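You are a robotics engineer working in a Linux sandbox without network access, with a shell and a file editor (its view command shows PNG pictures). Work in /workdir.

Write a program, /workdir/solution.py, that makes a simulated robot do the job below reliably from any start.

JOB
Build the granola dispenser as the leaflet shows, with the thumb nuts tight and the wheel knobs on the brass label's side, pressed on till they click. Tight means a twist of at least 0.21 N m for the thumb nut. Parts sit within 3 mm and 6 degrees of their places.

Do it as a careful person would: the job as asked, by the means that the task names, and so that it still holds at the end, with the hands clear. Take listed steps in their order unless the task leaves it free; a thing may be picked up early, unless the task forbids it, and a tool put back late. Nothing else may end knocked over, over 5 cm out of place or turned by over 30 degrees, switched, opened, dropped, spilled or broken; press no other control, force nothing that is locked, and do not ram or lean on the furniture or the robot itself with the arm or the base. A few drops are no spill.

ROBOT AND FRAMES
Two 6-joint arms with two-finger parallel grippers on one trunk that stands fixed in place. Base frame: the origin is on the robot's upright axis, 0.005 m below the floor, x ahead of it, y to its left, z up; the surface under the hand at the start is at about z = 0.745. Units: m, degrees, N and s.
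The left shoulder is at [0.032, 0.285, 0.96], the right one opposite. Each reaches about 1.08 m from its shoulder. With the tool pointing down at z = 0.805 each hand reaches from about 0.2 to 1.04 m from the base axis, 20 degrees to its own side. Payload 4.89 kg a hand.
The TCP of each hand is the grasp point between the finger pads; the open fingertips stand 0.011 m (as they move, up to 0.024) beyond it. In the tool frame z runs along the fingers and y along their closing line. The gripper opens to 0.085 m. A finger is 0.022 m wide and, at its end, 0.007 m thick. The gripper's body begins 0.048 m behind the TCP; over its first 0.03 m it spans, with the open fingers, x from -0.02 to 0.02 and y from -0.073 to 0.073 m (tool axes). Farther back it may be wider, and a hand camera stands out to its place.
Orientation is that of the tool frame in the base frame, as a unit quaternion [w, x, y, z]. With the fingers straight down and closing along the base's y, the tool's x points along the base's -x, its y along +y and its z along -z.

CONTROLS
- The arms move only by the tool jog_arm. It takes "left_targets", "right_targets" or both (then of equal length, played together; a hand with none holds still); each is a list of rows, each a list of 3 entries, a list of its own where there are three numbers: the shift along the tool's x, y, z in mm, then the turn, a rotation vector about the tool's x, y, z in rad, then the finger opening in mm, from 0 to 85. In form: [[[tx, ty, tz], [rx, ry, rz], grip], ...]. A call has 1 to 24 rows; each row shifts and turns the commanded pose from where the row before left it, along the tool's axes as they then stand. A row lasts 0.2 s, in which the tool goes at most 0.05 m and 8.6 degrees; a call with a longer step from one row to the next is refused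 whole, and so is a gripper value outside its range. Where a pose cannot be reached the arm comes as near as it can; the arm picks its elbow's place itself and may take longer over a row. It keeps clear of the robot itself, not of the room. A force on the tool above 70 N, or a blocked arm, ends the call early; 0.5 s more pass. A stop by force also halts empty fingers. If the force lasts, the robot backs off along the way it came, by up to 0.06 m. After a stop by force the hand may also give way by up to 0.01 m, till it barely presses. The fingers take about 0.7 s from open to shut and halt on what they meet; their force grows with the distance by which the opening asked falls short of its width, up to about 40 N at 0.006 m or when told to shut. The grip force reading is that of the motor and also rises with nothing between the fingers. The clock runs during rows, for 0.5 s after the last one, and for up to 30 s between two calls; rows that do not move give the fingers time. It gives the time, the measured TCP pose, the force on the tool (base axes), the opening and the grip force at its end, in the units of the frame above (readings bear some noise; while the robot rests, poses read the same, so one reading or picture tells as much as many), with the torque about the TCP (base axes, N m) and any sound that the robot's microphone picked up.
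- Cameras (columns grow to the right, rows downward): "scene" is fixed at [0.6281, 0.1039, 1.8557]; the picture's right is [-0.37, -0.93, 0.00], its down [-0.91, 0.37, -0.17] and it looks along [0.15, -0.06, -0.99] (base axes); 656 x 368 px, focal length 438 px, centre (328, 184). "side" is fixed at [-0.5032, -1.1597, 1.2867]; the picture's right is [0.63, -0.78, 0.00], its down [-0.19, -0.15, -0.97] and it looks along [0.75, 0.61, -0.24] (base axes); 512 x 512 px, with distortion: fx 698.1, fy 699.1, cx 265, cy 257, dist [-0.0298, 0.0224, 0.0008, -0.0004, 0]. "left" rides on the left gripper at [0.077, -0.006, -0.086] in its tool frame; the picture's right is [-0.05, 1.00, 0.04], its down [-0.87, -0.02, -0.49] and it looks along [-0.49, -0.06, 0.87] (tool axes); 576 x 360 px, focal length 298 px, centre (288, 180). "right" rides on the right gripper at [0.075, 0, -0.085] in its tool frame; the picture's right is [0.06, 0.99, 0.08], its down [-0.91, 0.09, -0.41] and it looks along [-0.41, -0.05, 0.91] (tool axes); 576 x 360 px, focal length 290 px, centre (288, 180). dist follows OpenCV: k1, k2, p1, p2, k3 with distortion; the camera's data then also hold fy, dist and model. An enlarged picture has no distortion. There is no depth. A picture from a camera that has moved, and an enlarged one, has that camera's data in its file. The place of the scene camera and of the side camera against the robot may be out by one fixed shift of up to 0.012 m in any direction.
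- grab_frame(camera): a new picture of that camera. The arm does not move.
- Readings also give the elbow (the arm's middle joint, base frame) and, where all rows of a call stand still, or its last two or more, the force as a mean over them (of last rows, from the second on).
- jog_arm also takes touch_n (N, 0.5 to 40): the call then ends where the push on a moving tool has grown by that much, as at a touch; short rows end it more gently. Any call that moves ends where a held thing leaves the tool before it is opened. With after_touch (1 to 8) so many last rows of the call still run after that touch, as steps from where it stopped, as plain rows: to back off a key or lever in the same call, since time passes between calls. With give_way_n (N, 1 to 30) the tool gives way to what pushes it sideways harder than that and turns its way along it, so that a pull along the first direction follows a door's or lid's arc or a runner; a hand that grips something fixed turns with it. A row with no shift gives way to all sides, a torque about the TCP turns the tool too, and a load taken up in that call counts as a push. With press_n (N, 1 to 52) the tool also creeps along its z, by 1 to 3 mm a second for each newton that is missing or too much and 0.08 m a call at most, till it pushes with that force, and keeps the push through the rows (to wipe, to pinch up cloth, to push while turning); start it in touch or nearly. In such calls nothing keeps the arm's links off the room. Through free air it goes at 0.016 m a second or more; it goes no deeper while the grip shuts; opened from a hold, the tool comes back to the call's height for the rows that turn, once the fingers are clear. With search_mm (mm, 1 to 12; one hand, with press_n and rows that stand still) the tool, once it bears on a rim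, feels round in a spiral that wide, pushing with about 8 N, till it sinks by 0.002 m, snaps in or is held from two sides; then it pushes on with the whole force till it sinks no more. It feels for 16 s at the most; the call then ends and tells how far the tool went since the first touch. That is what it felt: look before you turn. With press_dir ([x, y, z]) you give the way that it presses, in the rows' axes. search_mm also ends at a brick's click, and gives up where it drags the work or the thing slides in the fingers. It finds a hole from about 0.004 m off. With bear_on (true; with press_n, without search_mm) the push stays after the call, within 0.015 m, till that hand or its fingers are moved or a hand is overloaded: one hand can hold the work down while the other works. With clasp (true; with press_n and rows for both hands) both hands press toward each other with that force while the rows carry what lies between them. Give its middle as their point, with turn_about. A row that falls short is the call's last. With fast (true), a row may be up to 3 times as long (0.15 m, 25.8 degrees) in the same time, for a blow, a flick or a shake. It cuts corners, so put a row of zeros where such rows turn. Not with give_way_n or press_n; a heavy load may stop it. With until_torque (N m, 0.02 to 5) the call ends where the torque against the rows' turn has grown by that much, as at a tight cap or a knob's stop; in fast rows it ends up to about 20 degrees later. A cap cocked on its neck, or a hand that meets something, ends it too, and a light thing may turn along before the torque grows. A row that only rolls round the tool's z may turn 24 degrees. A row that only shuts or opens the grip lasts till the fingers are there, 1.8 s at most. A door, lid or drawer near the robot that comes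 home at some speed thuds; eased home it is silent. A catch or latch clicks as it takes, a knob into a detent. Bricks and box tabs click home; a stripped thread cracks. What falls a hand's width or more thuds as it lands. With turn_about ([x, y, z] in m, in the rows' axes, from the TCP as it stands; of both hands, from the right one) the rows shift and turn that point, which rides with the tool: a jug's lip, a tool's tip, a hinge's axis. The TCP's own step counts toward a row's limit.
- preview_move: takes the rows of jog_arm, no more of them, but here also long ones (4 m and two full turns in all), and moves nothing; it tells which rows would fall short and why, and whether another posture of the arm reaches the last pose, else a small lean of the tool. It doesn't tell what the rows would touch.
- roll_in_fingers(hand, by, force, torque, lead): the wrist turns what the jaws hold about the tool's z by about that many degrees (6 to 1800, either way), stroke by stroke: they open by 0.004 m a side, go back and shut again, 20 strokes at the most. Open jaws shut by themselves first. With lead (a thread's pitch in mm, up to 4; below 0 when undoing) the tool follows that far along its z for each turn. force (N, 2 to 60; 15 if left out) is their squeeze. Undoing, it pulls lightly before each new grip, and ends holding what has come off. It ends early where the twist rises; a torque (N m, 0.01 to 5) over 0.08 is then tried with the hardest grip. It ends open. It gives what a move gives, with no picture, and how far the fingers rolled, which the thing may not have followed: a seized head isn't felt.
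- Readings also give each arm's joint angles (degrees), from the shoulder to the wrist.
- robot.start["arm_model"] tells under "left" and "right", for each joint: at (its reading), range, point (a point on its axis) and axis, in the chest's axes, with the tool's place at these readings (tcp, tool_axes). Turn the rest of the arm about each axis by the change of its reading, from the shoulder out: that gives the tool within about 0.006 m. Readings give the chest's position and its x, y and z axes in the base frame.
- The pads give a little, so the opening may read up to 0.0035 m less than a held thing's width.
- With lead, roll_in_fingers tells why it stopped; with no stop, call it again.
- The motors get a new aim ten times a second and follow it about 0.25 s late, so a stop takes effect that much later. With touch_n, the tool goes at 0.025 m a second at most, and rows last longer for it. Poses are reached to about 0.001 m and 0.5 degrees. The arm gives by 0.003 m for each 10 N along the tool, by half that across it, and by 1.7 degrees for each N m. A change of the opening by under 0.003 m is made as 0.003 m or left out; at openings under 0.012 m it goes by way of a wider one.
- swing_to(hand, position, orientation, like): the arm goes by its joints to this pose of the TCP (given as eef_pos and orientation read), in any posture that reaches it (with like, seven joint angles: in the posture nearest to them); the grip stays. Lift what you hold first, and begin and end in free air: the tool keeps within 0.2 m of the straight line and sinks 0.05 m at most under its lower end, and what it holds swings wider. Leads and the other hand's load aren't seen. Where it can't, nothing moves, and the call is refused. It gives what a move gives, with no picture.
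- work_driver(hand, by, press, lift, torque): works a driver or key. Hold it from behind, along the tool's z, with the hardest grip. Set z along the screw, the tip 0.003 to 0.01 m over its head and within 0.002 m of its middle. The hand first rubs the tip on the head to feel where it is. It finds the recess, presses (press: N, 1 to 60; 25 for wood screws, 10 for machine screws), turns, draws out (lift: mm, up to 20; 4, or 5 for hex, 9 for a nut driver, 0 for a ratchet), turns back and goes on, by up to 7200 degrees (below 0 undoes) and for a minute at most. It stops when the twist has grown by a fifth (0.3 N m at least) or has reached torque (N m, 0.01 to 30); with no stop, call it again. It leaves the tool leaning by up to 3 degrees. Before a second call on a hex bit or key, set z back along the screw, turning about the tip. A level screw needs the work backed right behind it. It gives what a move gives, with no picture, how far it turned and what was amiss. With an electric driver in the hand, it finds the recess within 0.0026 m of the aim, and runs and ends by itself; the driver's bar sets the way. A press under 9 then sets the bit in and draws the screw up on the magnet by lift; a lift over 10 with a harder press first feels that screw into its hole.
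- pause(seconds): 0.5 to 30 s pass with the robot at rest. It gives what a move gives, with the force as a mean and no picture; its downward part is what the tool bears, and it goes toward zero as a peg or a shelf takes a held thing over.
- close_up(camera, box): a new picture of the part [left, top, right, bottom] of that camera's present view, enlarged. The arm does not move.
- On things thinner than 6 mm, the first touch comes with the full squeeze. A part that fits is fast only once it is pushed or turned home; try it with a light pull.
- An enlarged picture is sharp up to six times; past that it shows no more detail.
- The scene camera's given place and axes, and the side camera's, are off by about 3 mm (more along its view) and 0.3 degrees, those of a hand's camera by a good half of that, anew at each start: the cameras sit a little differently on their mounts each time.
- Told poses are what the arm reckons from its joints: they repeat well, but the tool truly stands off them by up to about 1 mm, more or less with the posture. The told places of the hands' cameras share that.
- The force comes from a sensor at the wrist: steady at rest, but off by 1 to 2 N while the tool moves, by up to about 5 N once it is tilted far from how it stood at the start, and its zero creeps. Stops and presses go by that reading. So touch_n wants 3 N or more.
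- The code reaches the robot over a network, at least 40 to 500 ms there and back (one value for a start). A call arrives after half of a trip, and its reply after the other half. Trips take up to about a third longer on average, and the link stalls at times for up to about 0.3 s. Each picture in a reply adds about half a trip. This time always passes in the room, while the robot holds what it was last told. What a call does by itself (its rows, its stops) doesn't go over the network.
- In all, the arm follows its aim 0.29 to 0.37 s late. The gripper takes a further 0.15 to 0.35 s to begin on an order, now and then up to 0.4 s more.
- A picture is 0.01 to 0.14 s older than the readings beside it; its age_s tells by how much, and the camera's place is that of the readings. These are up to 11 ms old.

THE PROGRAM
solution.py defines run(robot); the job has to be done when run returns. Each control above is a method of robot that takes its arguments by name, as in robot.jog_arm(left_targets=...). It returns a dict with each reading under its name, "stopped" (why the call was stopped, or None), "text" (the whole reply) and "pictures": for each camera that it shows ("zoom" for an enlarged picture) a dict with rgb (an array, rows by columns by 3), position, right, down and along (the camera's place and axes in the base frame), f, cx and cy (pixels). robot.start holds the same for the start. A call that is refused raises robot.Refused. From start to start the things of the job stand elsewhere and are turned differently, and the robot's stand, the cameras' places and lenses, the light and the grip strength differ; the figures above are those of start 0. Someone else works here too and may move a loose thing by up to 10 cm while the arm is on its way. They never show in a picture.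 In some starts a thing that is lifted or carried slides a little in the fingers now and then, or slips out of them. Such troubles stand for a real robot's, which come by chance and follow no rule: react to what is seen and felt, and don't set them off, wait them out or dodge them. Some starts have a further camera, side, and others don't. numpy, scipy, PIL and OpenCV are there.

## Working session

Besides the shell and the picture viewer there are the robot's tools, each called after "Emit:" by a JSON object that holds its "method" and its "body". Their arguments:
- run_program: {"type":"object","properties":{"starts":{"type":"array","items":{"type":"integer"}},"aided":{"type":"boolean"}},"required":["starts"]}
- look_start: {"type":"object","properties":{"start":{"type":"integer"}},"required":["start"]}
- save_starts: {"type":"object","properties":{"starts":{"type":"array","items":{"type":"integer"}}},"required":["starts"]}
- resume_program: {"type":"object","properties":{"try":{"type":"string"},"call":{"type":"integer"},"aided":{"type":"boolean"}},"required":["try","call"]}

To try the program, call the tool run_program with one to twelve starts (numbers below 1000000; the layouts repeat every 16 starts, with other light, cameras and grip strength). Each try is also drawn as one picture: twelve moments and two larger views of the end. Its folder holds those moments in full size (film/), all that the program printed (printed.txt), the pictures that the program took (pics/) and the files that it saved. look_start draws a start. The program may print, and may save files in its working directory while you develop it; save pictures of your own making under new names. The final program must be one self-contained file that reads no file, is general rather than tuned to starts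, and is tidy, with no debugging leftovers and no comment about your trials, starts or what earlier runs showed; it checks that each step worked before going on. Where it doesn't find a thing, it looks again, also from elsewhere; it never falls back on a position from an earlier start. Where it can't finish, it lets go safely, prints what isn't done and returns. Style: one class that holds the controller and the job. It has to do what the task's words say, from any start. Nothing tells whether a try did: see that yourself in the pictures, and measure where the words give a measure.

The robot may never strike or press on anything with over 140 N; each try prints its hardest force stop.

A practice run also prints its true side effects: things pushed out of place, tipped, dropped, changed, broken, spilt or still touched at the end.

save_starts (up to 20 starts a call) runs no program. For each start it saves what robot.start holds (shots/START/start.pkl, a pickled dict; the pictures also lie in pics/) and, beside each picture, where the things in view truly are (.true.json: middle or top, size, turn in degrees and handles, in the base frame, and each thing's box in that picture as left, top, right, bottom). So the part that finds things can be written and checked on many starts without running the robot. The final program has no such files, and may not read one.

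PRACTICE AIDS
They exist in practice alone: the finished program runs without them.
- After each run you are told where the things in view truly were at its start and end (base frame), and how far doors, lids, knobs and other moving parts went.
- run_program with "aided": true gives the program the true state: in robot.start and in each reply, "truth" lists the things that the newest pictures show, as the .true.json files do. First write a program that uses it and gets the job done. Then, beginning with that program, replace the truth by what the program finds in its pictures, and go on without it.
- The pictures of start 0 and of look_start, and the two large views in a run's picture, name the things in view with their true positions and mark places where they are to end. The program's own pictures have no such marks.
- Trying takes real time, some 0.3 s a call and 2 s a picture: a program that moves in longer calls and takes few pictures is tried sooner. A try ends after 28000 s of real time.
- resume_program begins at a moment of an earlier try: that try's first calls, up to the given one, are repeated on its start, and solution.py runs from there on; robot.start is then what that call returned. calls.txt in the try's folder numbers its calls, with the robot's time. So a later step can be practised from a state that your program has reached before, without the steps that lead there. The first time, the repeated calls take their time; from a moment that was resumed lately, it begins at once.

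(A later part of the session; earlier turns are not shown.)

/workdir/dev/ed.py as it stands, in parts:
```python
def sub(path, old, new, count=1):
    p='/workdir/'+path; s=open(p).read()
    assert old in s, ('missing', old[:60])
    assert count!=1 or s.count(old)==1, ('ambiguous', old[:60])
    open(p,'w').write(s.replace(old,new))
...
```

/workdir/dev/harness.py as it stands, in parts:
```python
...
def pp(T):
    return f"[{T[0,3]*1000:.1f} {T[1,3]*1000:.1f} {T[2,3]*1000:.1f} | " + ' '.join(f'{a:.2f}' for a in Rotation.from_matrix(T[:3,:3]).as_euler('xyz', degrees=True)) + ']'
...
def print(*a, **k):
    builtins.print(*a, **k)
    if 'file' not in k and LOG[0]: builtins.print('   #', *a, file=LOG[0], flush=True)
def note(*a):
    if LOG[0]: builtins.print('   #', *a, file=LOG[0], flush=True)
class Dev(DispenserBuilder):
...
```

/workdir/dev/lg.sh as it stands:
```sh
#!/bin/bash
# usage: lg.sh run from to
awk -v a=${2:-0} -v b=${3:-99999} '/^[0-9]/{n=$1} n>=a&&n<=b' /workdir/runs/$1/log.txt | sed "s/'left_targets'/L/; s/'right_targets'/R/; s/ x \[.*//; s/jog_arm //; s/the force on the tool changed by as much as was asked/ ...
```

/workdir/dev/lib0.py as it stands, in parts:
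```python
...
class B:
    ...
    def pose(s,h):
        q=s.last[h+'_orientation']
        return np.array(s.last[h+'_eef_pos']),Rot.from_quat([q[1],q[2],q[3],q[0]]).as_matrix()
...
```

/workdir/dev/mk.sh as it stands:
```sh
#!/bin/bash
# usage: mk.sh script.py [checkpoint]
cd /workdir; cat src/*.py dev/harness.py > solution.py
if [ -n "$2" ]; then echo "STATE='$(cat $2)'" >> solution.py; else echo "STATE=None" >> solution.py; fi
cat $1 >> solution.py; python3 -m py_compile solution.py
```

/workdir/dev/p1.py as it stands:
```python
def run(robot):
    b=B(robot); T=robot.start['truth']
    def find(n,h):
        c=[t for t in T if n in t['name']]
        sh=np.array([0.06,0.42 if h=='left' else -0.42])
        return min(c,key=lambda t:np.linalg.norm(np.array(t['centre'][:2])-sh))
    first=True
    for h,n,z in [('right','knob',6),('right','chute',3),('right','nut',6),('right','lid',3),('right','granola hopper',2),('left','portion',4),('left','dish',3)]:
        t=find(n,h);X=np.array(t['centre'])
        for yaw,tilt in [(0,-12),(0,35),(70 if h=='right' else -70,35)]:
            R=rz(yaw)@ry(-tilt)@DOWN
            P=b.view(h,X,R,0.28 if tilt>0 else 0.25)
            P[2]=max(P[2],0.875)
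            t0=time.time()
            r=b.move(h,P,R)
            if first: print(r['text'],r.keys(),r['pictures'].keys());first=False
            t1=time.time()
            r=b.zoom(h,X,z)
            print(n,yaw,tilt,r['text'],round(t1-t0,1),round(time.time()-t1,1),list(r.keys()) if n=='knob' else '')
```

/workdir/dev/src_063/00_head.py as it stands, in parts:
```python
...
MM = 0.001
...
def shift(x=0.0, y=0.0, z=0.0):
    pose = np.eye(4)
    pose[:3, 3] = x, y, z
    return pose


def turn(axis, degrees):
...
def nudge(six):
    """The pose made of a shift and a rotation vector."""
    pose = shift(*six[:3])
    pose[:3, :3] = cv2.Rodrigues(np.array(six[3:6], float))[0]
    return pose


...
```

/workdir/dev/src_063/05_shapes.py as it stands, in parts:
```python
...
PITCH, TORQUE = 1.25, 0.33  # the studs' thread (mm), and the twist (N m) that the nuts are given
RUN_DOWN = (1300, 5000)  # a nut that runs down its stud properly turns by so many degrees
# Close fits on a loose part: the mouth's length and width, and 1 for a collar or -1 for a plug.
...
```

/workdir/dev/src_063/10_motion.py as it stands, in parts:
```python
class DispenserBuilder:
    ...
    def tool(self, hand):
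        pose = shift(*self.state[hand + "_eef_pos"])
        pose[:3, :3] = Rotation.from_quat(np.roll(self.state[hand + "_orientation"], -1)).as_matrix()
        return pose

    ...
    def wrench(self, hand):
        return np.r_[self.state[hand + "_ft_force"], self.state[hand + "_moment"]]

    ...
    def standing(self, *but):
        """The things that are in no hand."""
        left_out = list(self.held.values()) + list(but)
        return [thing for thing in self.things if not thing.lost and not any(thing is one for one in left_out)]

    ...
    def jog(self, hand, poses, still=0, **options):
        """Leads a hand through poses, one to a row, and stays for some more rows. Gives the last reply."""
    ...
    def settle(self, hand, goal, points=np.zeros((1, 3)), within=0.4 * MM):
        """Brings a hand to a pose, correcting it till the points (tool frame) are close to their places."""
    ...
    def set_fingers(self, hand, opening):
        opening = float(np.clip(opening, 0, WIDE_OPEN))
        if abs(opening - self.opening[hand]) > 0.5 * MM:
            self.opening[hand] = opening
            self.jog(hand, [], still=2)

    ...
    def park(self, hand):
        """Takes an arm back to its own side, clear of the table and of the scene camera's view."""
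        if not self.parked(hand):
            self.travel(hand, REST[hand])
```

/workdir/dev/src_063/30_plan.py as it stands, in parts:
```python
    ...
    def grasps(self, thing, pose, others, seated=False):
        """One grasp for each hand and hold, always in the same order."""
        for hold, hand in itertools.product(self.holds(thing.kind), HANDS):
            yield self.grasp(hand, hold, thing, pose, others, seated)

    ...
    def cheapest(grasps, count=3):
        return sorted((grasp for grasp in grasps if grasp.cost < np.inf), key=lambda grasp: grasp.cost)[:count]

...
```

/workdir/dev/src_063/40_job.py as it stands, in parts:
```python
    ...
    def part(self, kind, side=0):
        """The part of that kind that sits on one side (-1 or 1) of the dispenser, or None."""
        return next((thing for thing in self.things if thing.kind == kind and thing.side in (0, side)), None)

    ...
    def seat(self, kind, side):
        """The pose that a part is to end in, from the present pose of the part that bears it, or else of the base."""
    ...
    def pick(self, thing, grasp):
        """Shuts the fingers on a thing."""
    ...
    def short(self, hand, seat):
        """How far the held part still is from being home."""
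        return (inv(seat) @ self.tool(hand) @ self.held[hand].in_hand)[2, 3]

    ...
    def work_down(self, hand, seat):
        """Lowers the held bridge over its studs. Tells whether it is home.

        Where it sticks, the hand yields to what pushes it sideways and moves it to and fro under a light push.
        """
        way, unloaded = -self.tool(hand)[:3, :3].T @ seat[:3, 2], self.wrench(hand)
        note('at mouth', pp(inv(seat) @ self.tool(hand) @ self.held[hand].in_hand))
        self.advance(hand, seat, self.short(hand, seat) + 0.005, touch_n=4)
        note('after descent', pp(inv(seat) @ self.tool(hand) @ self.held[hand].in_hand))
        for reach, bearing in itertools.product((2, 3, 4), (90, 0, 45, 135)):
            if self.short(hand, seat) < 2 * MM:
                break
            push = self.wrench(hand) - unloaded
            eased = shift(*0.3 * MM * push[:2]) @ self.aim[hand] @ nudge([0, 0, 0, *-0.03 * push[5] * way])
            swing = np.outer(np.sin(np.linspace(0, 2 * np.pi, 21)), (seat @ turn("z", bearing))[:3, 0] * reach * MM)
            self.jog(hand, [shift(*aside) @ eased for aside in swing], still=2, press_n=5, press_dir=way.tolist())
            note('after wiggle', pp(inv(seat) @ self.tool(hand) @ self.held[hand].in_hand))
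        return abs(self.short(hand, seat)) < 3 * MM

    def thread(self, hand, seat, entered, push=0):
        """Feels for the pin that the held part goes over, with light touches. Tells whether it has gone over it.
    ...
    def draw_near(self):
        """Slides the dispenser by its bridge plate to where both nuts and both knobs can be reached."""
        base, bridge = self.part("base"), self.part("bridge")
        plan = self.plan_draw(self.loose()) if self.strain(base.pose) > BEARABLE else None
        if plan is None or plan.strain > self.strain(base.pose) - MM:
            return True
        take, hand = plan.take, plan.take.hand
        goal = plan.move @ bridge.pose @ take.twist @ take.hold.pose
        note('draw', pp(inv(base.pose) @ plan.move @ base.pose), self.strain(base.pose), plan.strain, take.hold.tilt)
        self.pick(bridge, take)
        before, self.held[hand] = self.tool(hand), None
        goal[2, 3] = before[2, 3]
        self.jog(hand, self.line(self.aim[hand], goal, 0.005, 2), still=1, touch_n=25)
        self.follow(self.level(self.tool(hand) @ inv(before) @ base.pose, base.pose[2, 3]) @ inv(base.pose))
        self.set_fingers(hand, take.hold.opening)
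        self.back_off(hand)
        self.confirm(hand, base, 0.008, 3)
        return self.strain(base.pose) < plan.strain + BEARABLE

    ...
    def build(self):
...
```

```bash
cd /workdir && python3 - <<'E'
exec(open('dev/ed.py').read())
sub('src/40_job.py','''        return abs(self.short(hand, seat)) < 3 * MM

''','''        if abs(self.short(hand, seat)) > 3 * MM:
            return False
        self.centre_bridge(hand, seat)
        return True

    def centre_bridge(self, hand, seat):
        """Draws the gripped bridge aslant against its studs, and then back by their play in its holes."""
        play = PLAY * (seat[:3, 0] + seat[:3, 1])
        self.jog(hand, [shift(*times * play) @ self.aim[hand] for times in (-1.5, -3, -3, -1.5, 0, 1)], still=2)
        note('against', pp(self.tool(hand)), play)
        self.settle(hand, shift(*-play) @ self.tool(hand))
        note('centred', pp(self.tool(hand)))

''')
sub('src/40_job.py','''still=1, touch_n=25)
''','''still=1, touch_n=25)
        self.centre_bridge(hand, self.tool(hand) @ bridge.in_hand)
''')
sub('src/05_shapes.py','''RUN_DOWN = ''','''PLAY = 0.95 * MM  # how far the bridge can shift on its studs, to each side
RUN_DOWN = ''')
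E
cat > dev/c2.py <<'E'
class Full(Dev):
    def steps(self): return super().steps()[:8]
    def attempt(self, step, *a):
        ok = super().attempt(step, *a)
        note('STEP', step.__name__, a, ok, self.state['time_s'])
        if step.__name__ == 'draw_near' or a[:1] in (('bridge',), ('nut',)):
            self.park('left'); self.park('right')
            T = self.robot.grab_frame(camera='scene')['truth']
            g = lambda n: [t for t in T if n in t['name']]
            b, r = g('dispenser base')[0], g('bridge')[0]
            R = turn('z', b['yaw'])[:2, :2]
            builtins.print(step.__name__, a, ((np.array(r['centre']) - b['centre'])[:2] @ R * 1000 - [0, 0.65]).round(1), (r['yaw'] - b['yaw'] + 90) % 180 - 90)
        return ok
def run(robot):
    Full(robot, STATE).build()
E
dev/mk.sh dev/c2.py; grep -n "truth" dev/harness.py | head
```

```text
10:        s.r = robot; s.start = robot.start; s.Refused = robot.Refused; s.n = n0; s.log = open('log.txt', 'w'); s.rec = []; s.truth = None
17:            if r.get('pictures') and r.get('truth'): s.truth = r['truth']
54:        d['state'] = {k: v for k, v in self.state.items() if k not in ('pictures', 'truth')}
85:    def from_truth(self, truth):
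87:        base = [t for t in truth if 'base' in t['name']][0]
89:        for t in truth:
95:        truth = self.call('grab_frame', camera='scene')['truth']
96:        t = min((t for t in truth if KINDS[t['name']] == thing.kind), key=lambda t: np.linalg.norm(t['centre'][:2] - thing.pose[:2, 3]))
```

Emit:
{"method": "run_program", "body": {"starts": [158,161,165,160,162,167], "aided": true}}

```text
start 158: the program ran to its end; ended at 963 s after 306 calls; force stops 0; side effects: none; picture: runs/065_start158/film.png
truly, at the start (base frame, m): granola dispenser base middle [0.908, 0.148, 0.785], turned 168.0 degrees; bridge plate middle [0.662, 0.089, 0.738], turned -85.0 degrees; crumb dish middle [0.806, 0.306, 0.741], turned -81.0 degrees; granola chute middle [0.901, 0.338, 0.77], turned 55.0 degrees; portion wheel middle [0.614, 0.418, 0.751], turned -87.0 degrees; granola hopper middle [0.857, 0.465, 0.791], turned -117.0 degrees; hopper lid middle [0.595, 0.525, 0.746], turned 45.0 degrees; crumb dish middle [0.757, -0.319, 0.741], turned 152.0 degrees; granola chute middle [0.891, -0.336, 0.77], turned 176.0 degrees; portion wheel middle [0.812, -0.146, 0.751], turned -33.0 degrees; granola hopper middle [1.058, -0.173, 0.791], turned 77.0 degrees; hopper lid middle [0.696, -0.139, 0.746], turned 174.0 degrees; thumb nut middle [0.723, -0.239, 0.74], turned -122.0 degrees; wheel knob middle [0.66, 0.287, 0.745], turned -14.0 degrees; thumb nut middle [0.807, 0.572, 0.74], turned -173.0 degrees; wheel knob middle [0.771, -0.061, 0.745], turned -179.0 degrees
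truly, at the end (base frame, m): granola dispenser base middle [0.759, 0.161, 0.785], turned 168.0 degrees; bridge plate middle [0.758, 0.16, 0.82], turned -12.0 degrees; crumb dish middle [0.807, 0.15, 0.756], turned 168.0 degrees; granola chute middle [0.901, 0.338, 0.77], turned 55.0 degrees; portion wheel middle [0.614, 0.418, 0.751], turned -87.0 degrees; granola hopper middle [0.857, 0.465, 0.791], turned -117.0 degrees; hopper lid middle [0.595, 0.525, 0.746], turned 45.0 degrees; crumb dish middle [0.71, 0.172, 0.756], turned 168.0 degrees; granola chute middle [0.891, -0.336, 0.77], turned 176.0 degrees; portion wheel middle [0.812, -0.146, 0.751], turned -33.0 degrees; granola hopper middle [1.058, -0.173, 0.791], turned 77.0 degrees; hopper lid middle [0.696, -0.139, 0.746], turned 174.0 degrees; thumb nut middle [0.638, 0.187, 0.832], turned -122.0 degrees; wheel knob middle [0.66, 0.287, 0.745], turned -14.0 degrees; thumb nut middle [0.88, 0.134, 0.832], turned 119.0 degrees; wheel knob middle [0.771, -0.061, 0.745], turned -179.0 degrees
Trying again: the dish slipped out of the fingers.
Trying again: the dish slipped out of the fingers.
fetch_from_behind ('bridge',) [228.4 108.2] -73.0
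add ('bridge', 0) [-0.2  0.3] 0.0
draw_near () [0.6 1.5] 0.0
add ('nut', -1) [0.8 0.5] 0.0
add ('nut', 1) [0.8 0.5] 0.0
The dispenser is built.

start 161: the program ran to its end; ended at 832 s after 235 calls; force stops 0; side effects: none; picture: runs/065_start161/film.png
truly, at the start (base frame, m): granola dispenser base middle [0.883, -0.054, 0.793], turned -105.0 degrees; bridge plate middle [0.74, -0.011, 0.746], turned 73.0 degrees; crumb dish middle [0.903, 0.182, 0.749], turned 18.0 degrees; granola chute middle [0.961, 0.373, 0.778], turned 135.0 degrees; portion wheel middle [0.775, 0.384, 0.76], turned -125.0 degrees; granola hopper middle [0.97, 0.277, 0.799], turned 101.0 degrees; hopper lid middle [0.747, 0.476, 0.754], turned -83.0 degrees; crumb dish middle [0.651, -0.442, 0.749], turned -64.0 degrees; granola chute middle [0.904, -0.311, 0.778], turned 43.0 degrees; portion wheel middle [0.741, -0.352, 0.76], turned -100.0 degrees; granola hopper middle [1.063, -0.117, 0.799], turned 60.0 degrees; hopper lid middle [0.797, -0.458, 0.754], turned 103.0 degrees; thumb nut middle [0.935, 0.444, 0.748], turned -5.0 degrees; wheel knob middle [0.743, 0.166, 0.753], turned -108.0 degrees; thumb nut middle [0.801, -0.289, 0.748], turned 1.0 degrees; wheel knob middle [0.698, -0.301, 0.753], turned -33.0 degrees
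truly, at the end (base frame, m): granola dispenser base middle [0.796, -0.084, 0.793], turned -105.0 degrees; bridge plate middle [0.796, -0.085, 0.828], turned 75.0 degrees; crumb dish middle [0.784, -0.132, 0.765], turned -105.0 degrees; granola chute middle [0.961, 0.373, 0.778], turned 135.0 degrees; portion wheel middle [0.775, 0.384, 0.76], turned -125.0 degrees; granola hopper middle [0.97, 0.277, 0.799], turned 101.0 degrees; hopper lid middle [0.747, 0.476, 0.754], turned -83.0 degrees; crumb dish middle [0.81, -0.036, 0.765], turned 75.0 degrees; granola chute middle [0.904, -0.311, 0.778], turned 43.0 degrees; portion wheel middle [0.741, -0.352, 0.76], turned -100.0 degrees; granola hopper middle [1.063, -0.117, 0.799], turned 60.0 degrees; hopper lid middle [0.797, -0.458, 0.754], turned 103.0 degrees; thumb nut middle [0.829, 0.035, 0.84], turned -66.0 degrees; wheel knob middle [0.743, 0.166, 0.753], turned -108.0 degrees; thumb nut middle [0.765, -0.203, 0.84], turned -57.0 degrees; wheel knob middle [0.698, -0.301, 0.753], turned -33.0 degrees
fetch_from_behind ('bridge',) [  -4.5 -149.9] -2.0
add ('bridge', 0) [-0.3  0.3] 0.0
draw_near () [ 1.  -0.4] 0.0
add ('nut', -1) [ 0.3 -1.6] 0.0
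add ('nut', 1) [ 1.  -0.4] 0.0
The dispenser is built.

start 165: the program ran to its end; ended at 859 s after 255 calls; force stops 0; side effects: none; picture: runs/065_start165/film.png
truly, at the start (base frame, m): granola dispenser base middle [0.84, 0.025, 0.786], turned -64.0 degrees; bridge plate middle [0.667, 0.006, 0.738], turned -84.0 degrees; crumb dish middle [0.776, 0.292, 0.741], turned -3.0 degrees; granola chute middle [0.684, 0.207, 0.77], turned 75.0 degrees; portion wheel middle [0.7, 0.529, 0.752], turned 131.0 degrees; granola hopper middle [0.909, 0.28, 0.791], turned 122.0 degrees; hopper lid middle [0.652, 0.372, 0.746], turned 131.0 degrees; crumb dish middle [0.98, -0.229, 0.741], turned 97.0 degrees; granola chute middle [1.036, -0.351, 0.77], turned 160.0 degrees; portion wheel middle [0.813, -0.305, 0.752], turned -85.0 degrees; granola hopper middle [0.982, 0.064, 0.791], turned 49.0 degrees; hopper lid middle [0.802, -0.22, 0.746], turned -75.0 degrees; thumb nut middle [0.586, 0.292, 0.74], turned 110.0 degrees; wheel knob middle [0.659, -0.298, 0.745], turned -88.0 degrees; thumb nut middle [0.583, 0.226, 0.74], turned -51.0 degrees; wheel knob middle [0.739, -0.424, 0.745], turned 169.0 degrees
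truly, at the end (base frame, m): granola dispenser base middle [0.781, 0.011, 0.786], turned -64.0 degrees; bridge plate middle [0.781, 0.011, 0.821], turned -64.0 degrees; crumb dish middle [0.804, -0.033, 0.757], turned -64.0 degrees; granola chute middle [0.684, 0.207, 0.77], turned 75.0 degrees; portion wheel middle [0.7, 0.529, 0.752], turned 131.0 degrees; granola hopper middle [0.909, 0.28, 0.791], turned 122.0 degrees; hopper lid middle [0.652, 0.372, 0.746], turned 131.0 degrees; crumb dish middle [0.759, 0.057, 0.757], turned -64.0 degrees; granola chute middle [1.036, -0.351, 0.77], turned 160.0 degrees; portion wheel middle [0.813, -0.305, 0.752], turned -85.0 degrees; granola hopper middle [0.982, 0.064, 0.791], turned 49.0 degrees; hopper lid middle [0.802, -0.22, 0.746], turned -75.0 degrees; thumb nut middle [0.836, -0.1, 0.833], turned 65.0 degrees; wheel knob middle [0.659, -0.298, 0.745], turned -88.0 degrees; thumb nut middle [0.727, 0.123, 0.833], turned -85.0 degrees; wheel knob middle [0.739, -0.424, 0.745], turned 169.0 degrees
Trying again: the dish slipped out of the fingers.
fetch_from_behind ('bridge',) [ -58.8 -164.5] -20.0
add ('bridge', 0) [-0.9 -0.2] 0.0
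draw_near () [ 0.  -0.6] 0.0
add ('nut', 1) [ 0.  -0.6] 0.0
add ('nut', -1) [ 0.  -0.6] 0.0
The dispenser is built.

start 160: the program ran to its end; ended at 1087 s after 385 calls; force stops 0; side effects: none; picture: runs/065_start160/film.png
truly, at the start (base frame, m): granola dispenser base middle [0.87, -0.112, 0.795], turned 166.0 degrees; bridge plate middle [0.654, -0.132, 0.75], turned -108.0 degrees; crumb dish middle [0.775, 0.146, 0.753], turned -113.0 degrees; granola chute middle [1.089, 0.274, 0.781], turned 21.0 degrees; portion wheel middle [0.838, 0.241, 0.763], turned -118.0 degrees; granola hopper middle [1.011, 0.121, 0.8], turned 37.0 degrees; hopper lid middle [0.801, -0.488, 0.758], turned -43.0 degrees; crumb dish middle [0.752, -0.276, 0.753], turned -79.0 degrees; granola chute middle [0.572, -0.447, 0.781], turned -141.0 degrees; portion wheel middle [0.871, 0.126, 0.763], turned 168.0 degrees; granola hopper middle [0.671, -0.525, 0.8], turned 70.0 degrees; hopper lid middle [1.001, -0.276, 0.758], turned 178.0 degrees; thumb nut middle [0.912, 0.335, 0.752], turned -67.0 degrees; wheel knob middle [0.775, 0.23, 0.756], turned 77.0 degrees; thumb nut middle [0.571, -0.356, 0.752], turned -83.0 degrees; wheel knob middle [0.899, -0.498, 0.756], turned 172.0 degrees
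truly, at the end (base frame, m): granola dispenser base middle [0.765, -0.14, 0.795], turned 176.0 degrees; bridge plate middle [0.765, -0.141, 0.829], turned 175.0 degrees; crumb dish middle [0.813, -0.144, 0.768], turned 176.0 degrees; granola chute middle [1.089, 0.274, 0.781], turned 21.0 degrees; portion wheel middle [0.838, 0.241, 0.763], turned -118.0 degrees; granola hopper middle [1.011, 0.121, 0.8], turned 37.0 degrees; hopper lid middle [0.801, -0.488, 0.758], turned -43.0 degrees; crumb dish middle [0.717, -0.137, 0.768], turned -5.0 degrees; granola chute middle [0.572, -0.447, 0.781], turned -141.0 degrees; portion wheel middle [0.871, 0.126, 0.763], turned 168.0 degrees; granola hopper middle [0.671, -0.525, 0.8], turned 70.0 degrees; hopper lid middle [1.001, -0.276, 0.758], turned 178.0 degrees; thumb nut middle [0.647, -0.132, 0.84], turned 14.0 degrees; wheel knob middle [0.775, 0.23, 0.756], turned 77.0 degrees; thumb nut middle [0.883, -0.15, 0.84], turned 81.0 degrees; wheel knob middle [0.899, -0.498, 0.756], turned 172.0 degrees
fetch_from_behind ('bridge',) [204.7  71. ] 86.0
add ('bridge', 0) [ 0.  -0.6] 0.0
draw_near () [-0.1  0.3] 0.0
Trying again: the nut slipped out of the fingers.
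Trying again: no arm can bring a nut to its place.
Trying again: no arm can bring a nut to its place.
add ('nut', -1) [-0.1  0.3] -1.0
Trying again: the fingers missed the nut.
add ('nut', 1) [-0.1  0.3] -1.0
The dispenser is built.

start 162: the program ran to its end; ended at 952 s after 355 calls; force stops 0; side effects: none; picture: runs/065_start162/film.png
truly, at the start (base frame, m): granola dispenser base middle [0.904, 0.167, 0.795], turned 76.0 degrees; bridge plate middle [0.667, 0.039, 0.748], turned -62.0 degrees; crumb dish middle [0.615, 0.279, 0.751], turned 0.0 degrees; granola chute middle [0.849, 0.525, 0.78], turned 74.0 degrees; portion wheel middle [0.725, 0.597, 0.762], turned -152.0 degrees; granola hopper middle [0.586, 0.504, 0.8], turned 112.0 degrees; hopper lid middle [0.993, -0.148, 0.756], turned 4.0 degrees; crumb dish middle [0.807, -0.031, 0.751], turned 106.0 degrees; granola chute middle [0.716, -0.328, 0.78], turned -118.0 degrees; portion wheel middle [0.75, -0.173, 0.762], turned -95.0 degrees; granola hopper middle [0.891, -0.337, 0.8], turned 109.0 degrees; hopper lid middle [0.708, 0.465, 0.756], turned -1.0 degrees; thumb nut middle [0.914, -0.048, 0.751], turned 29.0 degrees; wheel knob middle [0.663, 0.403, 0.755], turned 154.0 degrees; thumb nut middle [0.678, -0.251, 0.751], turned 20.0 degrees; wheel knob middle [0.743, 0.14, 0.755], turned 38.0 degrees
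truly, at the end (base frame, m): granola dispenser base middle [0.786, 0.225, 0.795], turned 142.0 degrees; bridge plate middle [0.785, 0.225, 0.829], turned 142.0 degrees; crumb dish middle [0.747, 0.254, 0.767], turned 142.0 degrees; granola chute middle [0.849, 0.525, 0.78], turned 74.0 degrees; portion wheel middle [0.725, 0.597, 0.762], turned -152.0 degrees; granola hopper middle [0.586, 0.504, 0.8], turned 112.0 degrees; hopper lid middle [0.993, -0.148, 0.756], turned 4.0 degrees; crumb dish middle [0.825, 0.193, 0.767], turned -38.0 degrees; granola chute middle [0.716, -0.328, 0.78], turned -118.0 degrees; portion wheel middle [0.75, -0.173, 0.762], turned -95.0 degrees; granola hopper middle [0.891, -0.337, 0.8], turned 109.0 degrees; hopper lid middle [0.708, 0.465, 0.756], turned -1.0 degrees; thumb nut middle [0.882, 0.149, 0.841], turned 168.0 degrees; wheel knob middle [0.663, 0.403, 0.755], turned 154.0 degrees; thumb nut middle [0.69, 0.299, 0.841], turned -30.0 degrees; wheel knob middle [0.743, 0.14, 0.755], turned 38.0 degrees
fetch_from_behind ('bridge',) [-181.5  198.3] 42.0
add ('bridge', 0) [-1.  -0.9] 0.0
draw_near () [ 0.8 -0. ] 0.0
add ('nut', 1) [ 0.8 -0. ] 0.0
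Trying again: the nut slipped out of the fingers.
add ('nut', -1) [ 0.8 -0. ] 0.0
The dispenser is built.

start 167: the program ran to its end; ended at 717 s after 194 calls; force stops 0; side effects: none; picture: runs/065_start167/film.png
truly, at the start (base frame, m): granola dispenser base middle [0.817, 0.15, 0.799], turned -79.0 degrees; bridge plate middle [0.654, 0.105, 0.752], turned -69.0 degrees; crumb dish middle [0.616, 0.385, 0.755], turned -31.0 degrees; granola chute middle [0.782, 0.493, 0.784], turned -138.0 degrees; portion wheel middle [0.722, 0.387, 0.766], turned -79.0 degrees; granola hopper middle [0.905, 0.315, 0.804], turned -46.0 degrees; hopper lid middle [0.733, 0.611, 0.76], turned -89.0 degrees; crumb dish middle [0.916, -0.095, 0.755], turned 155.0 degrees; granola chute middle [0.998, -0.163, 0.784], turned 51.0 degrees; portion wheel middle [0.88, -0.242, 0.766], turned -110.0 degrees; granola hopper middle [1.055, 0.011, 0.804], turned -159.0 degrees; hopper lid middle [1.013, 0.197, 0.76], turned -24.0 degrees; thumb nut middle [0.803, 0.383, 0.755], turned 105.0 degrees; wheel knob middle [0.817, -0.259, 0.759], turned 179.0 degrees; thumb nut middle [0.587, 0.46, 0.755], turned -120.0 degrees; wheel knob middle [0.797, -0.084, 0.759], turned 73.0 degrees
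truly, at the end (base frame, m): granola dispenser base middle [0.817, 0.15, 0.799], turned -79.0 degrees; bridge plate middle [0.816, 0.151, 0.833], turned -79.0 degrees; crumb dish middle [0.826, 0.103, 0.77], turned -79.0 degrees; granola chute middle [0.782, 0.493, 0.784], turned -138.0 degrees; portion wheel middle [0.722, 0.387, 0.766], turned -79.0 degrees; granola hopper middle [0.905, 0.315, 0.804], turned -46.0 degrees; hopper lid middle [0.733, 0.611, 0.76], turned -89.0 degrees; crumb dish middle [0.808, 0.199, 0.77], turned 101.0 degrees; granola chute middle [0.998, -0.163, 0.784], turned 51.0 degrees; portion wheel middle [0.88, -0.242, 0.766], turned -110.0 degrees; granola hopper middle [1.055, 0.011, 0.804], turned -159.0 degrees; hopper lid middle [1.013, 0.197, 0.76], turned -24.0 degrees; thumb nut middle [0.794, 0.269, 0.845], turned 88.0 degrees; wheel knob middle [0.817, -0.259, 0.759], turned 179.0 degrees; thumb nut middle [0.84, 0.032, 0.845], turned -153.0 degrees; wheel knob middle [0.797, -0.084, 0.759], turned 73.0 degrees
fetch_from_behind ('bridge',) [  13.1 -169.2] 10.0
add ('bridge', 0) [-1.  -0.5] 0.0
draw_near () [-1.  -0.5] 0.0
add ('nut', 1) [-1.  -0.5] 0.0
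add ('nut', -1) [-1.2 -1.4] 0.0
The dispenser is built.
```

```bash
cd /workdir && for r in 158 161 162 167; do echo == $r; grep -B1 -A9 "# against" runs/065_start$r/log.txt | awk '/against/{f=1} f{print} /centred/{f=0}' | cut -c1-125; done; grep -n "miss\|error" dev/p1.py | head -3
```

```text
== 158
   # against [905.1 147.0 836.7 | 179.44 10.44 167.61] [-0. -0.  0.]
217 jog_arm {'left_targets': 3} 427.0 l [0.9063, 0.1473, 0.8368] F[0.0, -0.5, -0.7] M[-0.08, -0.34, -0.02] w0.0567 g51.5 
   # miss [0.2 0.4 0.1 | 0.00 0.11 -0.11]
218 jog_arm {'left_targets': 2} 428.2 l [0.9063, 0.1475, 0.8368] F[-1.3, 0.3, 0.1] M[-0.11, -0.32, -0.02] w0.0567 g52.0 
   # centred [906.3 147.5 836.8 | 179.43 10.56 167.61]
   # against [754.9 161.5 837.6 | -179.85 10.29 167.56] [0. 0. 0.]
237 jog_arm {'left_targets': 3} 471.7 l [0.7549, 0.1615, 0.8376] F[4.2, -1.2, 3.6] M[0.15, 0.34, -0.05] w0.0567 g51.7 
   # miss [0.9 -1.0 -0.2 | 0.10 -0.13 -0.01]
238 jog_arm {'left_targets': 2} 472.8 l [0.7549, 0.1615, 0.8375] F[6.9, -0.2, 1.4] M[-0.09, -0.39, -0.06] w0.0567 g51.3 
   # miss [0.9 -1.0 -0.3 | 0.12 -0.01 0.10]
239 jog_arm {'left_targets': 2} 473.8 l [0.7549, 0.1615, 0.8375] F[6.4, -0.8, 4.0] M[0.21, 0.36, -0.02] w0.0567 g50.6 
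   # miss [0.9 -1.0 -0.3 | 0.10 -0.13 -0.01]
240 jog_arm {'left_targets': 2} 474.9 l [0.7548, 0.1611, 0.8375] F[9.2, 1.2, 1.0] M[-0.01, -0.33, 0.05] w0.0567 g51.3 
   # centred [754.8 161.1 837.5 | -179.96 10.28 167.67]
== 161
   # against [883.2 -58.0 846.7 | -179.77 10.26 -104.74] [ 0. -0. -0.]
144 jog_arm {'right_targets': 3} 298.3 r [0.8832, -0.057, 0.8465] F[0.4, 0.4, -3.8] M[-0.03, 0.04, 0.04] w0.0567 g41.9 
   # miss [-0.0 0.7 -0.2 | -0.00 0.00 -0.00]
145 jog_arm {'right_targets': 2} 299.4 r [0.8822, -0.0573, 0.8466] F[0.7, 0.1, -3.5] M[0.01, 0.1, 0.05] w0.0567 g42.3 
   # miss [-0.5 -0.2 -0.0 | -0.00 0.00 -0.00]
146 jog_arm {'right_targets': 2} 300.4 r [0.8822, -0.0574, 0.8467] F[0.7, -0.2, -3.3] M[0.07, 0.09, 0.05] w0.0567 g43.1 
   # miss [-0.6 -0.2 0.1 | -0.00 0.00 -0.00]
147 jog_arm {'right_targets': 2} 301.5 r [0.8835, -0.0566, 0.8468] F[0.4, 0.0, -3.2] M[0.05, 0.04, 0.03] w0.0567 g42.3 
   # centred [883.5 -56.6 846.8 | -179.70 10.35 -104.74]
   # against [795.5 -87.6 846.1 | -179.53 10.21 -104.81] [-0.  0. -0.]
165 jog_arm {'right_targets': 3} 342.4 r [0.7955, -0.0876, 0.8461] F[10.5, 5.0, -0.4] M[0.07, 0.07, -0.01] w0.0567 g42.9 
   # miss [0.9 -0.9 -0.2 | 0.00 0.00 -0.00]
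166 jog_arm {'right_targets': 2} 343.4 r [0.7955, -0.0876, 0.8461] F[10.0, 4.9, -0.4] M[0.11, -0.06, -0.01] w0.0567 g42.6 
   # miss [0.9 -0.9 -0.2 | 0.16 -0.02 -0.01]
167 jog_arm {'right_targets': 2} 344.5 r [0.7955, -0.0876, 0.8461] F[10.1, 7.3, -0.3] M[0.2, 0.0, -0.02] w0.0567 g42.6 
   # miss [0.9 -0.9 -0.2 | 0.16 -0.02 -0.01]
168 jog_arm {'right_targets': 2} 345.6 r [0.7955, -0.0876, 0.8461] F[6.3, 8.4, -0.2] M[0.09, -0.05, -0.05] w0.0567 g43.0 
   # centred [795.5 -87.6 846.1 | -179.69 10.19 -104.83]
== 162
   # against [903.4 169.8 846.6 | -179.74 -10.11 -104.05] [-0.  0.  0.]
161 jog_arm {'left_targets': 3} 282.3 l [0.9035, 0.1698, 0.8466] F[0.7, -0.1, 0.3] M[-0.05, 0.05, -0.03] w0.0561 g45.9 
   # miss [1.0 -0.9 0.2 | 0.15 -0.02 0.17]
162 jog_arm {'left_targets': 2} 283.4 l [0.9038, 0.1696, 0.8463] F[-0.5, 1.7, 0.2] M[-0.1, 0.09, -0.06] w0.0561 g45.4 
   # miss [0.9 -0.5 -0.1 | 0.24 0.05 0.18]
163 jog_arm {'left_targets': 2} 284.5 l [0.9038, 0.1696, 0.8463] F[-0.3, 1.7, 0.1] M[-0.03, 0.12, -0.06] w0.0561 g45.9 
   # miss [0.9 -0.5 -0.1 | 0.24 0.05 0.18]
164 jog_arm {'left_targets': 2} 285.7 l [0.9043, 0.1694, 0.8464] F[-1.9, 2.6, 0.1] M[0.04, 0.1, -0.03] w0.0561 g45.5 
   # centred [904.3 169.4 846.4 | -179.57 -10.09 -104.07]
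   # against [781.8 227.6 847.1 | -179.97 -10.24 -35.56] [-0. -0. -0.]
183 jog_arm {'left_targets': 3} 330.9 l [0.7818, 0.2276, 0.8471] F[2.9, -1.8, 0.6] M[0.04, -0.04, -0.76] w0.0567 g45.6 
   # miss [0.9 -0.9 0.2 | 0.15 0.08 -0.10]
184 jog_arm {'left_targets': 2} 332.0 l [0.7818, 0.2276, 0.8471] F[0.9, -3.5, 0.4] M[0.11, 0.11, -0.84] w0.0567 g45.8 
   # miss [0.9 -0.9 0.2 | 0.15 0.08 -0.10]
185 jog_arm {'left_targets': 2} 333.1 l [0.7818, 0.2276, 0.8471] F[-2.1, -4.8, 1.0] M[0.14, 0.05, -0.78] w0.0567 g45.7 
   # miss [0.9 -0.9 0.2 | 0.30 0.15 -0.08]
186 jog_arm {'left_targets': 2} 334.2 l [0.7818, 0.2276, 0.8471] F[-1.9, -4.5, 1.1] M[0.07, 0.07, -0.81] w0.0567 g46.0 
   # centred [781.8 227.6 847.1 | 179.75 -10.09 -35.65]
== 167
   # against [817.7 150.3 849.8 | 179.90 -0.23 101.45] [ 0. -0.  0.]
124 jog_arm {'left_targets': 3} 224.1 l [0.8173, 0.1501, 0.8498] F[2.6, 0.0, 2.7] M[0.29, -0.05, -0.14] w0.0556 g44.7 
   # miss [1.1 -0.5 -0.0 | 0.23 0.11 -0.16]
125 jog_arm {'left_targets': 2} 225.3 l [0.8172, 0.1502, 0.8498] F[2.2, -2.9, 2.8] M[0.37, -0.02, -0.15] w0.0556 g44.5 
   # miss [0.9 -0.4 -0.0 | 0.23 0.11 -0.25]
126 jog_arm {'left_targets': 2} 226.4 l [0.8168, 0.1503, 0.8498] F[3.7, -2.1, 2.0] M[0.31, -0.11, -0.25] w0.0556 g44.5 
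   # miss [0.8 -0.1 -0.0 | 0.22 0.27 -0.32]
127 jog_arm {'left_targets': 2} 227.5 l [0.8169, 0.1504, 0.8499] F[2.3, -2.3, 2.8] M[0.18, -0.07, -0.31] w0.0556 g44.5 
   # centred [816.9 150.4 849.9 | 179.91 -0.07 101.12]
```

```bash
cd /workdir && W=200 dev/lg.sh 065_start161 161 171 | grep -v "#" | cut -c1-170; W=200 dev/lg.sh 065_start158 233 243 | grep -v "#" | cut -c1-170;  W=200 dev/lg.sh 065_start162 178 189 | grep -v "#" | cut -c1-170; W=200 dev/lg.sh 065_start161 141 149 | grep -v "#" | cut -c1-170
```

```text
161 grab_frame right}  taken
162 {R: 2} 334.0 r [0.8837, -0.0571, 0.8463] F[-0.3, -0.4, 1.0] M[-0.31, 0.2, -0.02] w0.0567 g42.9 
163 {R: 21, touch_n: 25} 338.8 r [0.796, -0.0871, 0.8462] F[12.6, 5.2, -0.1] M[0.04, 0.0, 0.0] w0.0567 g42.2 
164 {R: 8} 341.1 r [0.7955, -0.0876, 0.8461] F[11.1, -0.1, -0.5] M[0.38, -0.16, 0.05] w0.0567 g42.8 
165 {R: 3} 342.4 r [0.7955, -0.0876, 0.8461] F[10.5, 5.0, -0.4] M[0.07, 0.07, -0.01] w0.0567 g42.9 
166 {R: 2} 343.4 r [0.7955, -0.0876, 0.8461] F[10.0, 4.9, -0.4] M[0.11, -0.06, -0.01] w0.0567 g42.6 
167 {R: 2} 344.5 r [0.7955, -0.0876, 0.8461] F[10.1, 7.3, -0.3] M[0.2, 0.0, -0.02] w0.0567 g42.6 
168 {R: 2} 345.6 r [0.7955, -0.0876, 0.8461] F[6.3, 8.4, -0.2] M[0.09, -0.05, -0.05] w0.0567 g43.0 
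169 {R: 2} 347.4 r [0.7955, -0.0875, 0.8462] F[0.6, 0.4, -0.3] M[-0.04, 0.08, 0.03] w0.0712 g0.0 
170 {R: 8} 349.7 r [0.7896, -0.103, 0.9231] F[0.4, 0.1, -0.5] M[0.0, 0.05, 0.03] w0.0712 g0.0 
171 close_up right, box: [25, 0, 498, 295]}  1.22 times; it has an f, cx and cy of its own
233 {L: 2} 460.4 l [0.9051, 0.1477, 0.8377] F[-2.2, 0.3, 2.2] M[0.07, -0.02, 0.02] w0.0567 g51.1 
234 {L: 24, touch_n: 25} 465.9 l [0.7914, 0.1583, 0.8377] F[12.0, -1.9, 0.5] M[-0.06, -0.56, -0.03] w0.0567 g51.3 
235 {L: 8, touch_n: 25} 468.2 l [0.7573, 0.1616, 0.8376] F[10.1, -1.1, 2.2] M[0.26, 0.26, 0.0] w0.0567 g51.0 
236 {L: 8} 470.4 l [0.7549, 0.1615, 0.8376] F[1.5, -3.1, 3.1] M[0.12, -0.06, -0.01] w0.0567 g51.1 
237 {L: 3} 471.7 l [0.7549, 0.1615, 0.8376] F[4.2, -1.2, 3.6] M[0.15, 0.34, -0.05] w0.0567 g51.7 
238 {L: 2} 472.8 l [0.7549, 0.1615, 0.8375] F[6.9, -0.2, 1.4] M[-0.09, -0.39, -0.06] w0.0567 g51.3 
239 {L: 2} 473.8 l [0.7549, 0.1615, 0.8375] F[6.4, -0.8, 4.0] M[0.21, 0.36, -0.02] w0.0567 g50.6 
240 {L: 2} 474.9 l [0.7548, 0.1611, 0.8375] F[9.2, 1.2, 1.0] M[-0.01, -0.33, 0.05] w0.0567 g51.3 
241 {L: 2} 477.1 l [0.7547, 0.1611, 0.8374] F[0.0, 0.0, 0.2] M[0.01, 0.01, 0.03] w0.0716 g0.0 
242 {L: 8} 479.4 l [0.7383, 0.1636, 0.9151] F[-0.4, -0.2, 0.1] M[0.04, -0.05, 0.01] w0.0716 g0.0 
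243 close_up left, box: [2, 0, 481, 299]}  1.20 times; it has an f, cx and cy of its own
178 grab_frame left}  taken
179 {L: 2} 318.8 l [0.9037, 0.1702, 0.8474] F[-0.4, -0.5, 0.3] M[0.06, -0.02, 0.0] w0.0561 g45.9 
180 {L: 24, touch_n: 25} 324.2 l [0.8213, 0.2088, 0.8473] F[7.1, -5.1, 0.2] M[0.08, -0.11, -0.88] w0.0567 g46.0 
181 {L: 12, touch_n: 25} 327.3 l [0.7826, 0.2274, 0.847] F[6.0, -4.2, 0.9] M[0.01, -0.16, -0.89] w0.0567 g45.3 
182 {L: 8} 329.6 l [0.7818, 0.2276, 0.8471] F[8.5, -3.1, 0.1] M[0.11, -0.07, -0.73] w0.0567 g46.0 
183 {L: 3} 330.9 l [0.7818, 0.2276, 0.8471] F[2.9, -1.8, 0.6] M[0.04, -0.04, -0.76] w0.0567 g45.6 
184 {L: 2} 332.0 l [0.7818, 0.2276, 0.8471] F[0.9, -3.5, 0.4] M[0.11, 0.11, -0.84] w0.0567 g45.8 
185 {L: 2} 333.1 l [0.7818, 0.2276, 0.8471] F[-2.1, -4.8, 1.0] M[0.14, 0.05, -0.78] w0.0567 g45.7 
186 {L: 2} 334.2 l [0.7818, 0.2276, 0.8471] F[-1.9, -4.5, 1.1] M[0.07, 0.07, -0.81] w0.0567 g46.0 
187 {L: 2} 336.1 l [0.7818, 0.2276, 0.8471] F[0.7, -1.0, 0.3] M[0.15, 0.1, 0.01] w0.0699 g0.0 
188 {L: 8} 338.4 l [0.772, 0.2371, 0.9258] F[0.2, -0.6, 0.1] M[0.06, 0.03, 0.01] w0.0699 g0.0 
189 grab_frame left}  taken
141 {R: 14, touch_n: 4} 293.7 r [0.8827, -0.0562, 0.8466] F[0.8, 0.5, -2.9] M[0.03, 0.1, 0.03] w0.0567 g42.3 stopped in row 14: TOUCH (line)
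142 pause {seconds: 0.5} 294.8 
143 {R: 8} 297.0 r [0.8832, -0.058, 0.8467] F[-0.6, 1.1, -3.3] M[0.0, 0.09, 0.08] w0.0567 g43.4 
144 {R: 3} 298.3 r [0.8832, -0.057, 0.8465] F[0.4, 0.4, -3.8] M[-0.03, 0.04, 0.04] w0.0567 g41.9 
145 {R: 2} 299.4 r [0.8822, -0.0573, 0.8466] F[0.7, 0.1, -3.5] M[0.01, 0.1, 0.05] w0.0567 g42.3 
146 {R: 2} 300.4 r [0.8822, -0.0574, 0.8467] F[0.7, -0.2, -3.3] M[0.07, 0.09, 0.05] w0.0567 g43.1 
147 {R: 2} 301.5 r [0.8835, -0.0566, 0.8468] F[0.4, 0.0, -3.2] M[0.05, 0.04, 0.03] w0.0567 g42.3 
148 {R: 2} 302.9 r [0.8834, -0.0567, 0.8468] F[0.3, -0.2, -0.7] M[0.04, 0.04, 0.03] w0.0712 g0.1 
149 {R: 8} 305.2 r [0.879, -0.0702, 0.9257] F[0.3, 0.1, -0.9] M[0.01, 0.04, 0.02] w0.0712 g0.1 
```

```bash
cd /workdir && ls runs/065_start167/ck* && grep checkpoint runs/065_start167/log.txt && cat > dev/c3.py <<'E'
def run(robot):
    d = Dev(robot, STATE); b = d.part('bridge'); P = builtins.print
    take = d.cheapest(d.grasps(b, b.pose, d.standing(b)), 1)[0]; h = take.hand
    d.pick(b, take); O = b.pose.copy(); T0 = d.tool(h)
    def rd(): return f"{((d.tool(h) - T0)[:3, 3] @ O[:3, :2] * 1000).round(1)}{(d.wrench(h)[:3] @ O[:3, :2]).round(0)}"
    def drag(s):
        x, y = s * 4.5 * MM * O[:3, :2].T; a = d.aim[h]
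        d.jog(h, [shift(*w) @ a for w in (x / 2, x, x, x + y / 2, x + y)], still=1); c = d.tool(h); r = rd()
        d.opening[h] = take.hold.opening; d.jog(h, [], still=2); r += ' open ' + rd()
        d.set_fingers(h, 0); P('drag', r, 'shut', rd()); return c
    drag(1)
    for ax in (0, 1):
        out = []
        for i in range(9):
            d.jog(h, [shift(*-0.4 * MM * O[:3, ax]) @ d.aim[h]], still=1); out.append(rd())
        P(*out)
    rng = np.random.default_rng(0)
    for s in (-1, 1, -1, 1):
        goal = shift(*-s * PLAY * (O[:3, 0] + O[:3, 1])) @ drag(s); out = []
        for i in range(8):
            d.jog(h, [goal @ nudge([0, 0, 0, *rng.uniform(-1, 1, 2) * 0.002 * (s > 0), 0])], still=1)
            out.append(((d.tool(h) - goal)[:3, 3] @ O[:3, :2] * 1000).round(1))
        P(s, *out)
E
dev/mk.sh dev/c3.py $(ls runs/065_start167/ck* | sed -n 5p); ls runs/065_start167/ck* | sed -n 5p
```

```text
ls: cannot access 'runs/065_start167/ck*': No such file or directory
ls: cannot access 'runs/065_start167/ck*': No such file or directory
cat: dev/c3.py: No such file or directory
ls: cannot access 'runs/065_start167/ck*': No such file or directory
```

```bash
cd /workdir && grep checkpoint runs/063_start151/log.txt | head -8; cat > dev/c3.py <<'E'
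def run(robot):
    d = Dev(robot, STATE); b = d.part('bridge'); P = builtins.print
    take = d.cheapest(d.grasps(b, b.pose, d.standing(b)), 1)[0]; h = take.hand
    d.pick(b, take); d.held[h] = None; O = b.pose.copy(); T0 = d.tool(h)
    def rd(): return f"{((d.tool(h) - T0)[:3, 3] @ O[:3, :2] * 1000).round(1)}{(d.wrench(h)[:3] @ O[:3, :2]).round(0)}"
    def drag(s):
        x, y = s * 4.5 * MM * O[:3, :2].T; a = d.aim[h]
        d.jog(h, [shift(*w) @ a for w in (x / 2, x, x, x + y / 2, x + y)], still=1); c = d.tool(h); r = rd()
        d.opening[h] = take.hold.opening; d.jog(h, [], still=2); r += ' open ' + rd()
        d.set_fingers(h, 0); P('drag', r, 'shut', rd()); return c
    drag(1)
    for ax in (0, 1):
        out = []
        for i in range(9):
            d.jog(h, [shift(*-0.4 * MM * O[:3, ax]) @ d.aim[h]], still=1); out.append(rd())
        P(*out)
    rng = np.random.default_rng(0)
    for s in (-1, 1, -1, 1):
        goal = shift(*-s * PLAY * (O[:3, 0] + O[:3, 1])) @ drag(s); out = []
        for i in range(8):
            d.jog(h, [goal @ nudge([0, 0, 0, *rng.uniform(-1, 1, 2) * 0.002 * (s > 0), 0])], still=1)
            out.append(((d.tool(h) - goal)[:3, 3] @ O[:3, :2] * 1000).round(1))
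        P(s, *out)
E
n=$(grep "checkpoint.*add (bridge" runs/063_start151/log.txt | awk '{print $3}'); echo $n; dev/mk.sh dev/c3.py runs/063_start151/ck_$(printf %04d $n).txt
```

```text
   # checkpoint 49 survey ()
   # checkpoint 54 read_label ()
   # checkpoint 74 add ('dish', 1)
   # checkpoint 94 add ('dish', -1)
   # checkpoint 94 fetch_from_behind ('bridge',)
   # checkpoint 116 add ('bridge', 0)
   # checkpoint 116 make_way ()
   # checkpoint 116 draw_near ()
cat: runs/063_start151/ck_0000.txt: No such file or directory
```

```bash
cd /workdir && dev/mk.sh dev/c3.py runs/063_start151/ck_0116.txt && tail -5 solution.py | cut -c1-150
```

```text
        goal = shift(*-s * PLAY * (O[:3, 0] + O[:3, 1])) @ drag(s); out = []
        for i in range(8):
            d.jog(h, [goal @ nudge([0, 0, 0, *rng.uniform(-1, 1, 2) * 0.002 * (s > 0), 0])], still=1)
            out.append(((d.tool(h) - goal)[:3, 3] @ O[:3, :2] * 1000).round(1))
        P(s, *out)
```

Emit:
{"method": "resume_program", "body": {"try": "063_start151", "call": 116}}

```text
start 151: the program ran to its end; ended at 308 s after 71 calls; force stops 0; side effects: gd bridge is still touched; picture: runs/066_start151/film.png
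truly, at the start (base frame, m): granola dispenser base middle [0.817, 0.15, 0.799], turned -79.0 degrees; bridge plate middle [0.654, 0.105, 0.752], turned -69.0 degrees; crumb dish middle [0.616, 0.385, 0.755], turned -31.0 degrees; granola chute middle [0.782, 0.493, 0.784], turned -138.0 degrees; portion wheel middle [0.722, 0.387, 0.766], turned -79.0 degrees; granola hopper middle [0.905, 0.315, 0.804], turned -46.0 degrees; hopper lid middle [0.733, 0.611, 0.76], turned -89.0 degrees; crumb dish middle [0.916, -0.095, 0.755], turned 155.0 degrees; granola chute middle [0.998, -0.163, 0.784], turned 51.0 degrees; portion wheel middle [0.88, -0.242, 0.766], turned -110.0 degrees; granola hopper middle [1.055, 0.011, 0.804], turned -159.0 degrees; hopper lid middle [1.013, 0.197, 0.76], turned -24.0 degrees; thumb nut middle [0.803, 0.383, 0.755], turned 105.0 degrees; wheel knob middle [0.817, -0.259, 0.759], turned 179.0 degrees; thumb nut middle [0.587, 0.46, 0.755], turned -120.0 degrees; wheel knob middle [0.797, -0.084, 0.759], turned 73.0 degrees
truly, at the end (base frame, m): granola dispenser base middle [0.819, 0.149, 0.799], turned -79.0 degrees; bridge plate middle [0.819, 0.149, 0.834], turned -79.0 degrees; crumb dish middle [0.828, 0.102, 0.77], turned -79.0 degrees; granola chute middle [0.782, 0.493, 0.784], turned -138.0 degrees; portion wheel middle [0.722, 0.387, 0.766], turned -79.0 degrees; granola hopper middle [0.905, 0.315, 0.804], turned -46.0 degrees; hopper lid middle [0.733, 0.611, 0.76], turned -89.0 degrees; crumb dish middle [0.81, 0.198, 0.77], turned 101.0 degrees; granola chute middle [0.998, -0.163, 0.784], turned 51.0 degrees; portion wheel middle [0.88, -0.242, 0.766], turned -110.0 degrees; granola hopper middle [1.055,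 0.011, 0.804], turned -159.0 degrees; hopper lid middle [1.013, 0.197, 0.76], turned -24.0 degrees; thumb nut middle [0.803, 0.383, 0.755], turned 105.0 degrees; wheel knob middle [0.817, -0.259, 0.759], turned 179.0 degrees; thumb nut middle [0.587, 0.46, 0.755], turned -120.0 degrees; wheel knob middle [0.797, -0.084, 0.759], turned 73.0 degrees
drag [2.1 1.8][ -8. -11.] open [2.  1.8][-1. -0.] shut [2.  1.8][-0. -0.]
[2.  1.9][ -7. -10.] [2.  1.9][ -7. -11.] [2.  1.9][-5. -8.] [2.  1.9][-4. -9.] [2. 2.][-4. -9.] [2. 2.][ -2. -10.] [2. 2.][-1. -9.] [2. 2.][ 1. -8.] [2. 2.][ 1. -8.]
[2. 2.][ 1. -8.] [2. 2.][ 1. -5.] [2. 2.][ 0. -6.] [2. 2.][ 1. -5.] [1. 2.][ 1. -3.] [1. 2.][ 1. -3.] [1.  1.9][ 0. -1.] [0.9 2. ][-0. -0.] [0.9 1. ][-1.  0.]
drag [-1.2 -1.2][8. 7.] open [-1.2 -1.2][-0. -1.] shut [-1.2 -1.2][ 0. -0.]
-1 [-1. -1.] [-1. -1.] [-1. -1.] [-1. -1.] [-0.1 -0.4] [-0.1  0.1] [-0.   0.1] [0.  0.3]
drag [2.1 1.9][ -9. -10.] open [2.  1.5][-0. -0.] shut [1.9 1.7][-1. -1.]
1 [0.8 0.9] [0.8 0.9] [0.8 0.8] [0.7 1. ] [0.7 1. ] [-0.   0.5] [ 0.3 -0. ] [0.3 0.1]
drag [-1.1 -1. ][6. 6.] open [-1.1 -0.9][-1. -0.] shut [-1.1 -0.9][-1. -0.]
-1 [-1.  -0.9] [-1.  -0.9] [-1.  -0.8] [-1.2 -0.9] [ 0.2 -0.3] [ 0.2 -0.3] [ 0.2 -0.3] [ 0.1 -0.1]
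drag [2.2 1.4][-9. -8.] open [2.2 1.6][-1. -0.] shut [2.2 1.4][-1. -0.]
1 [0.9 0.9] [0.9 0.9] [0.9 0.8] [0.9 1. ] [0.  0.8] [ 0.3 -0.1] [0.3 0.1] [0.2 0.2]
```

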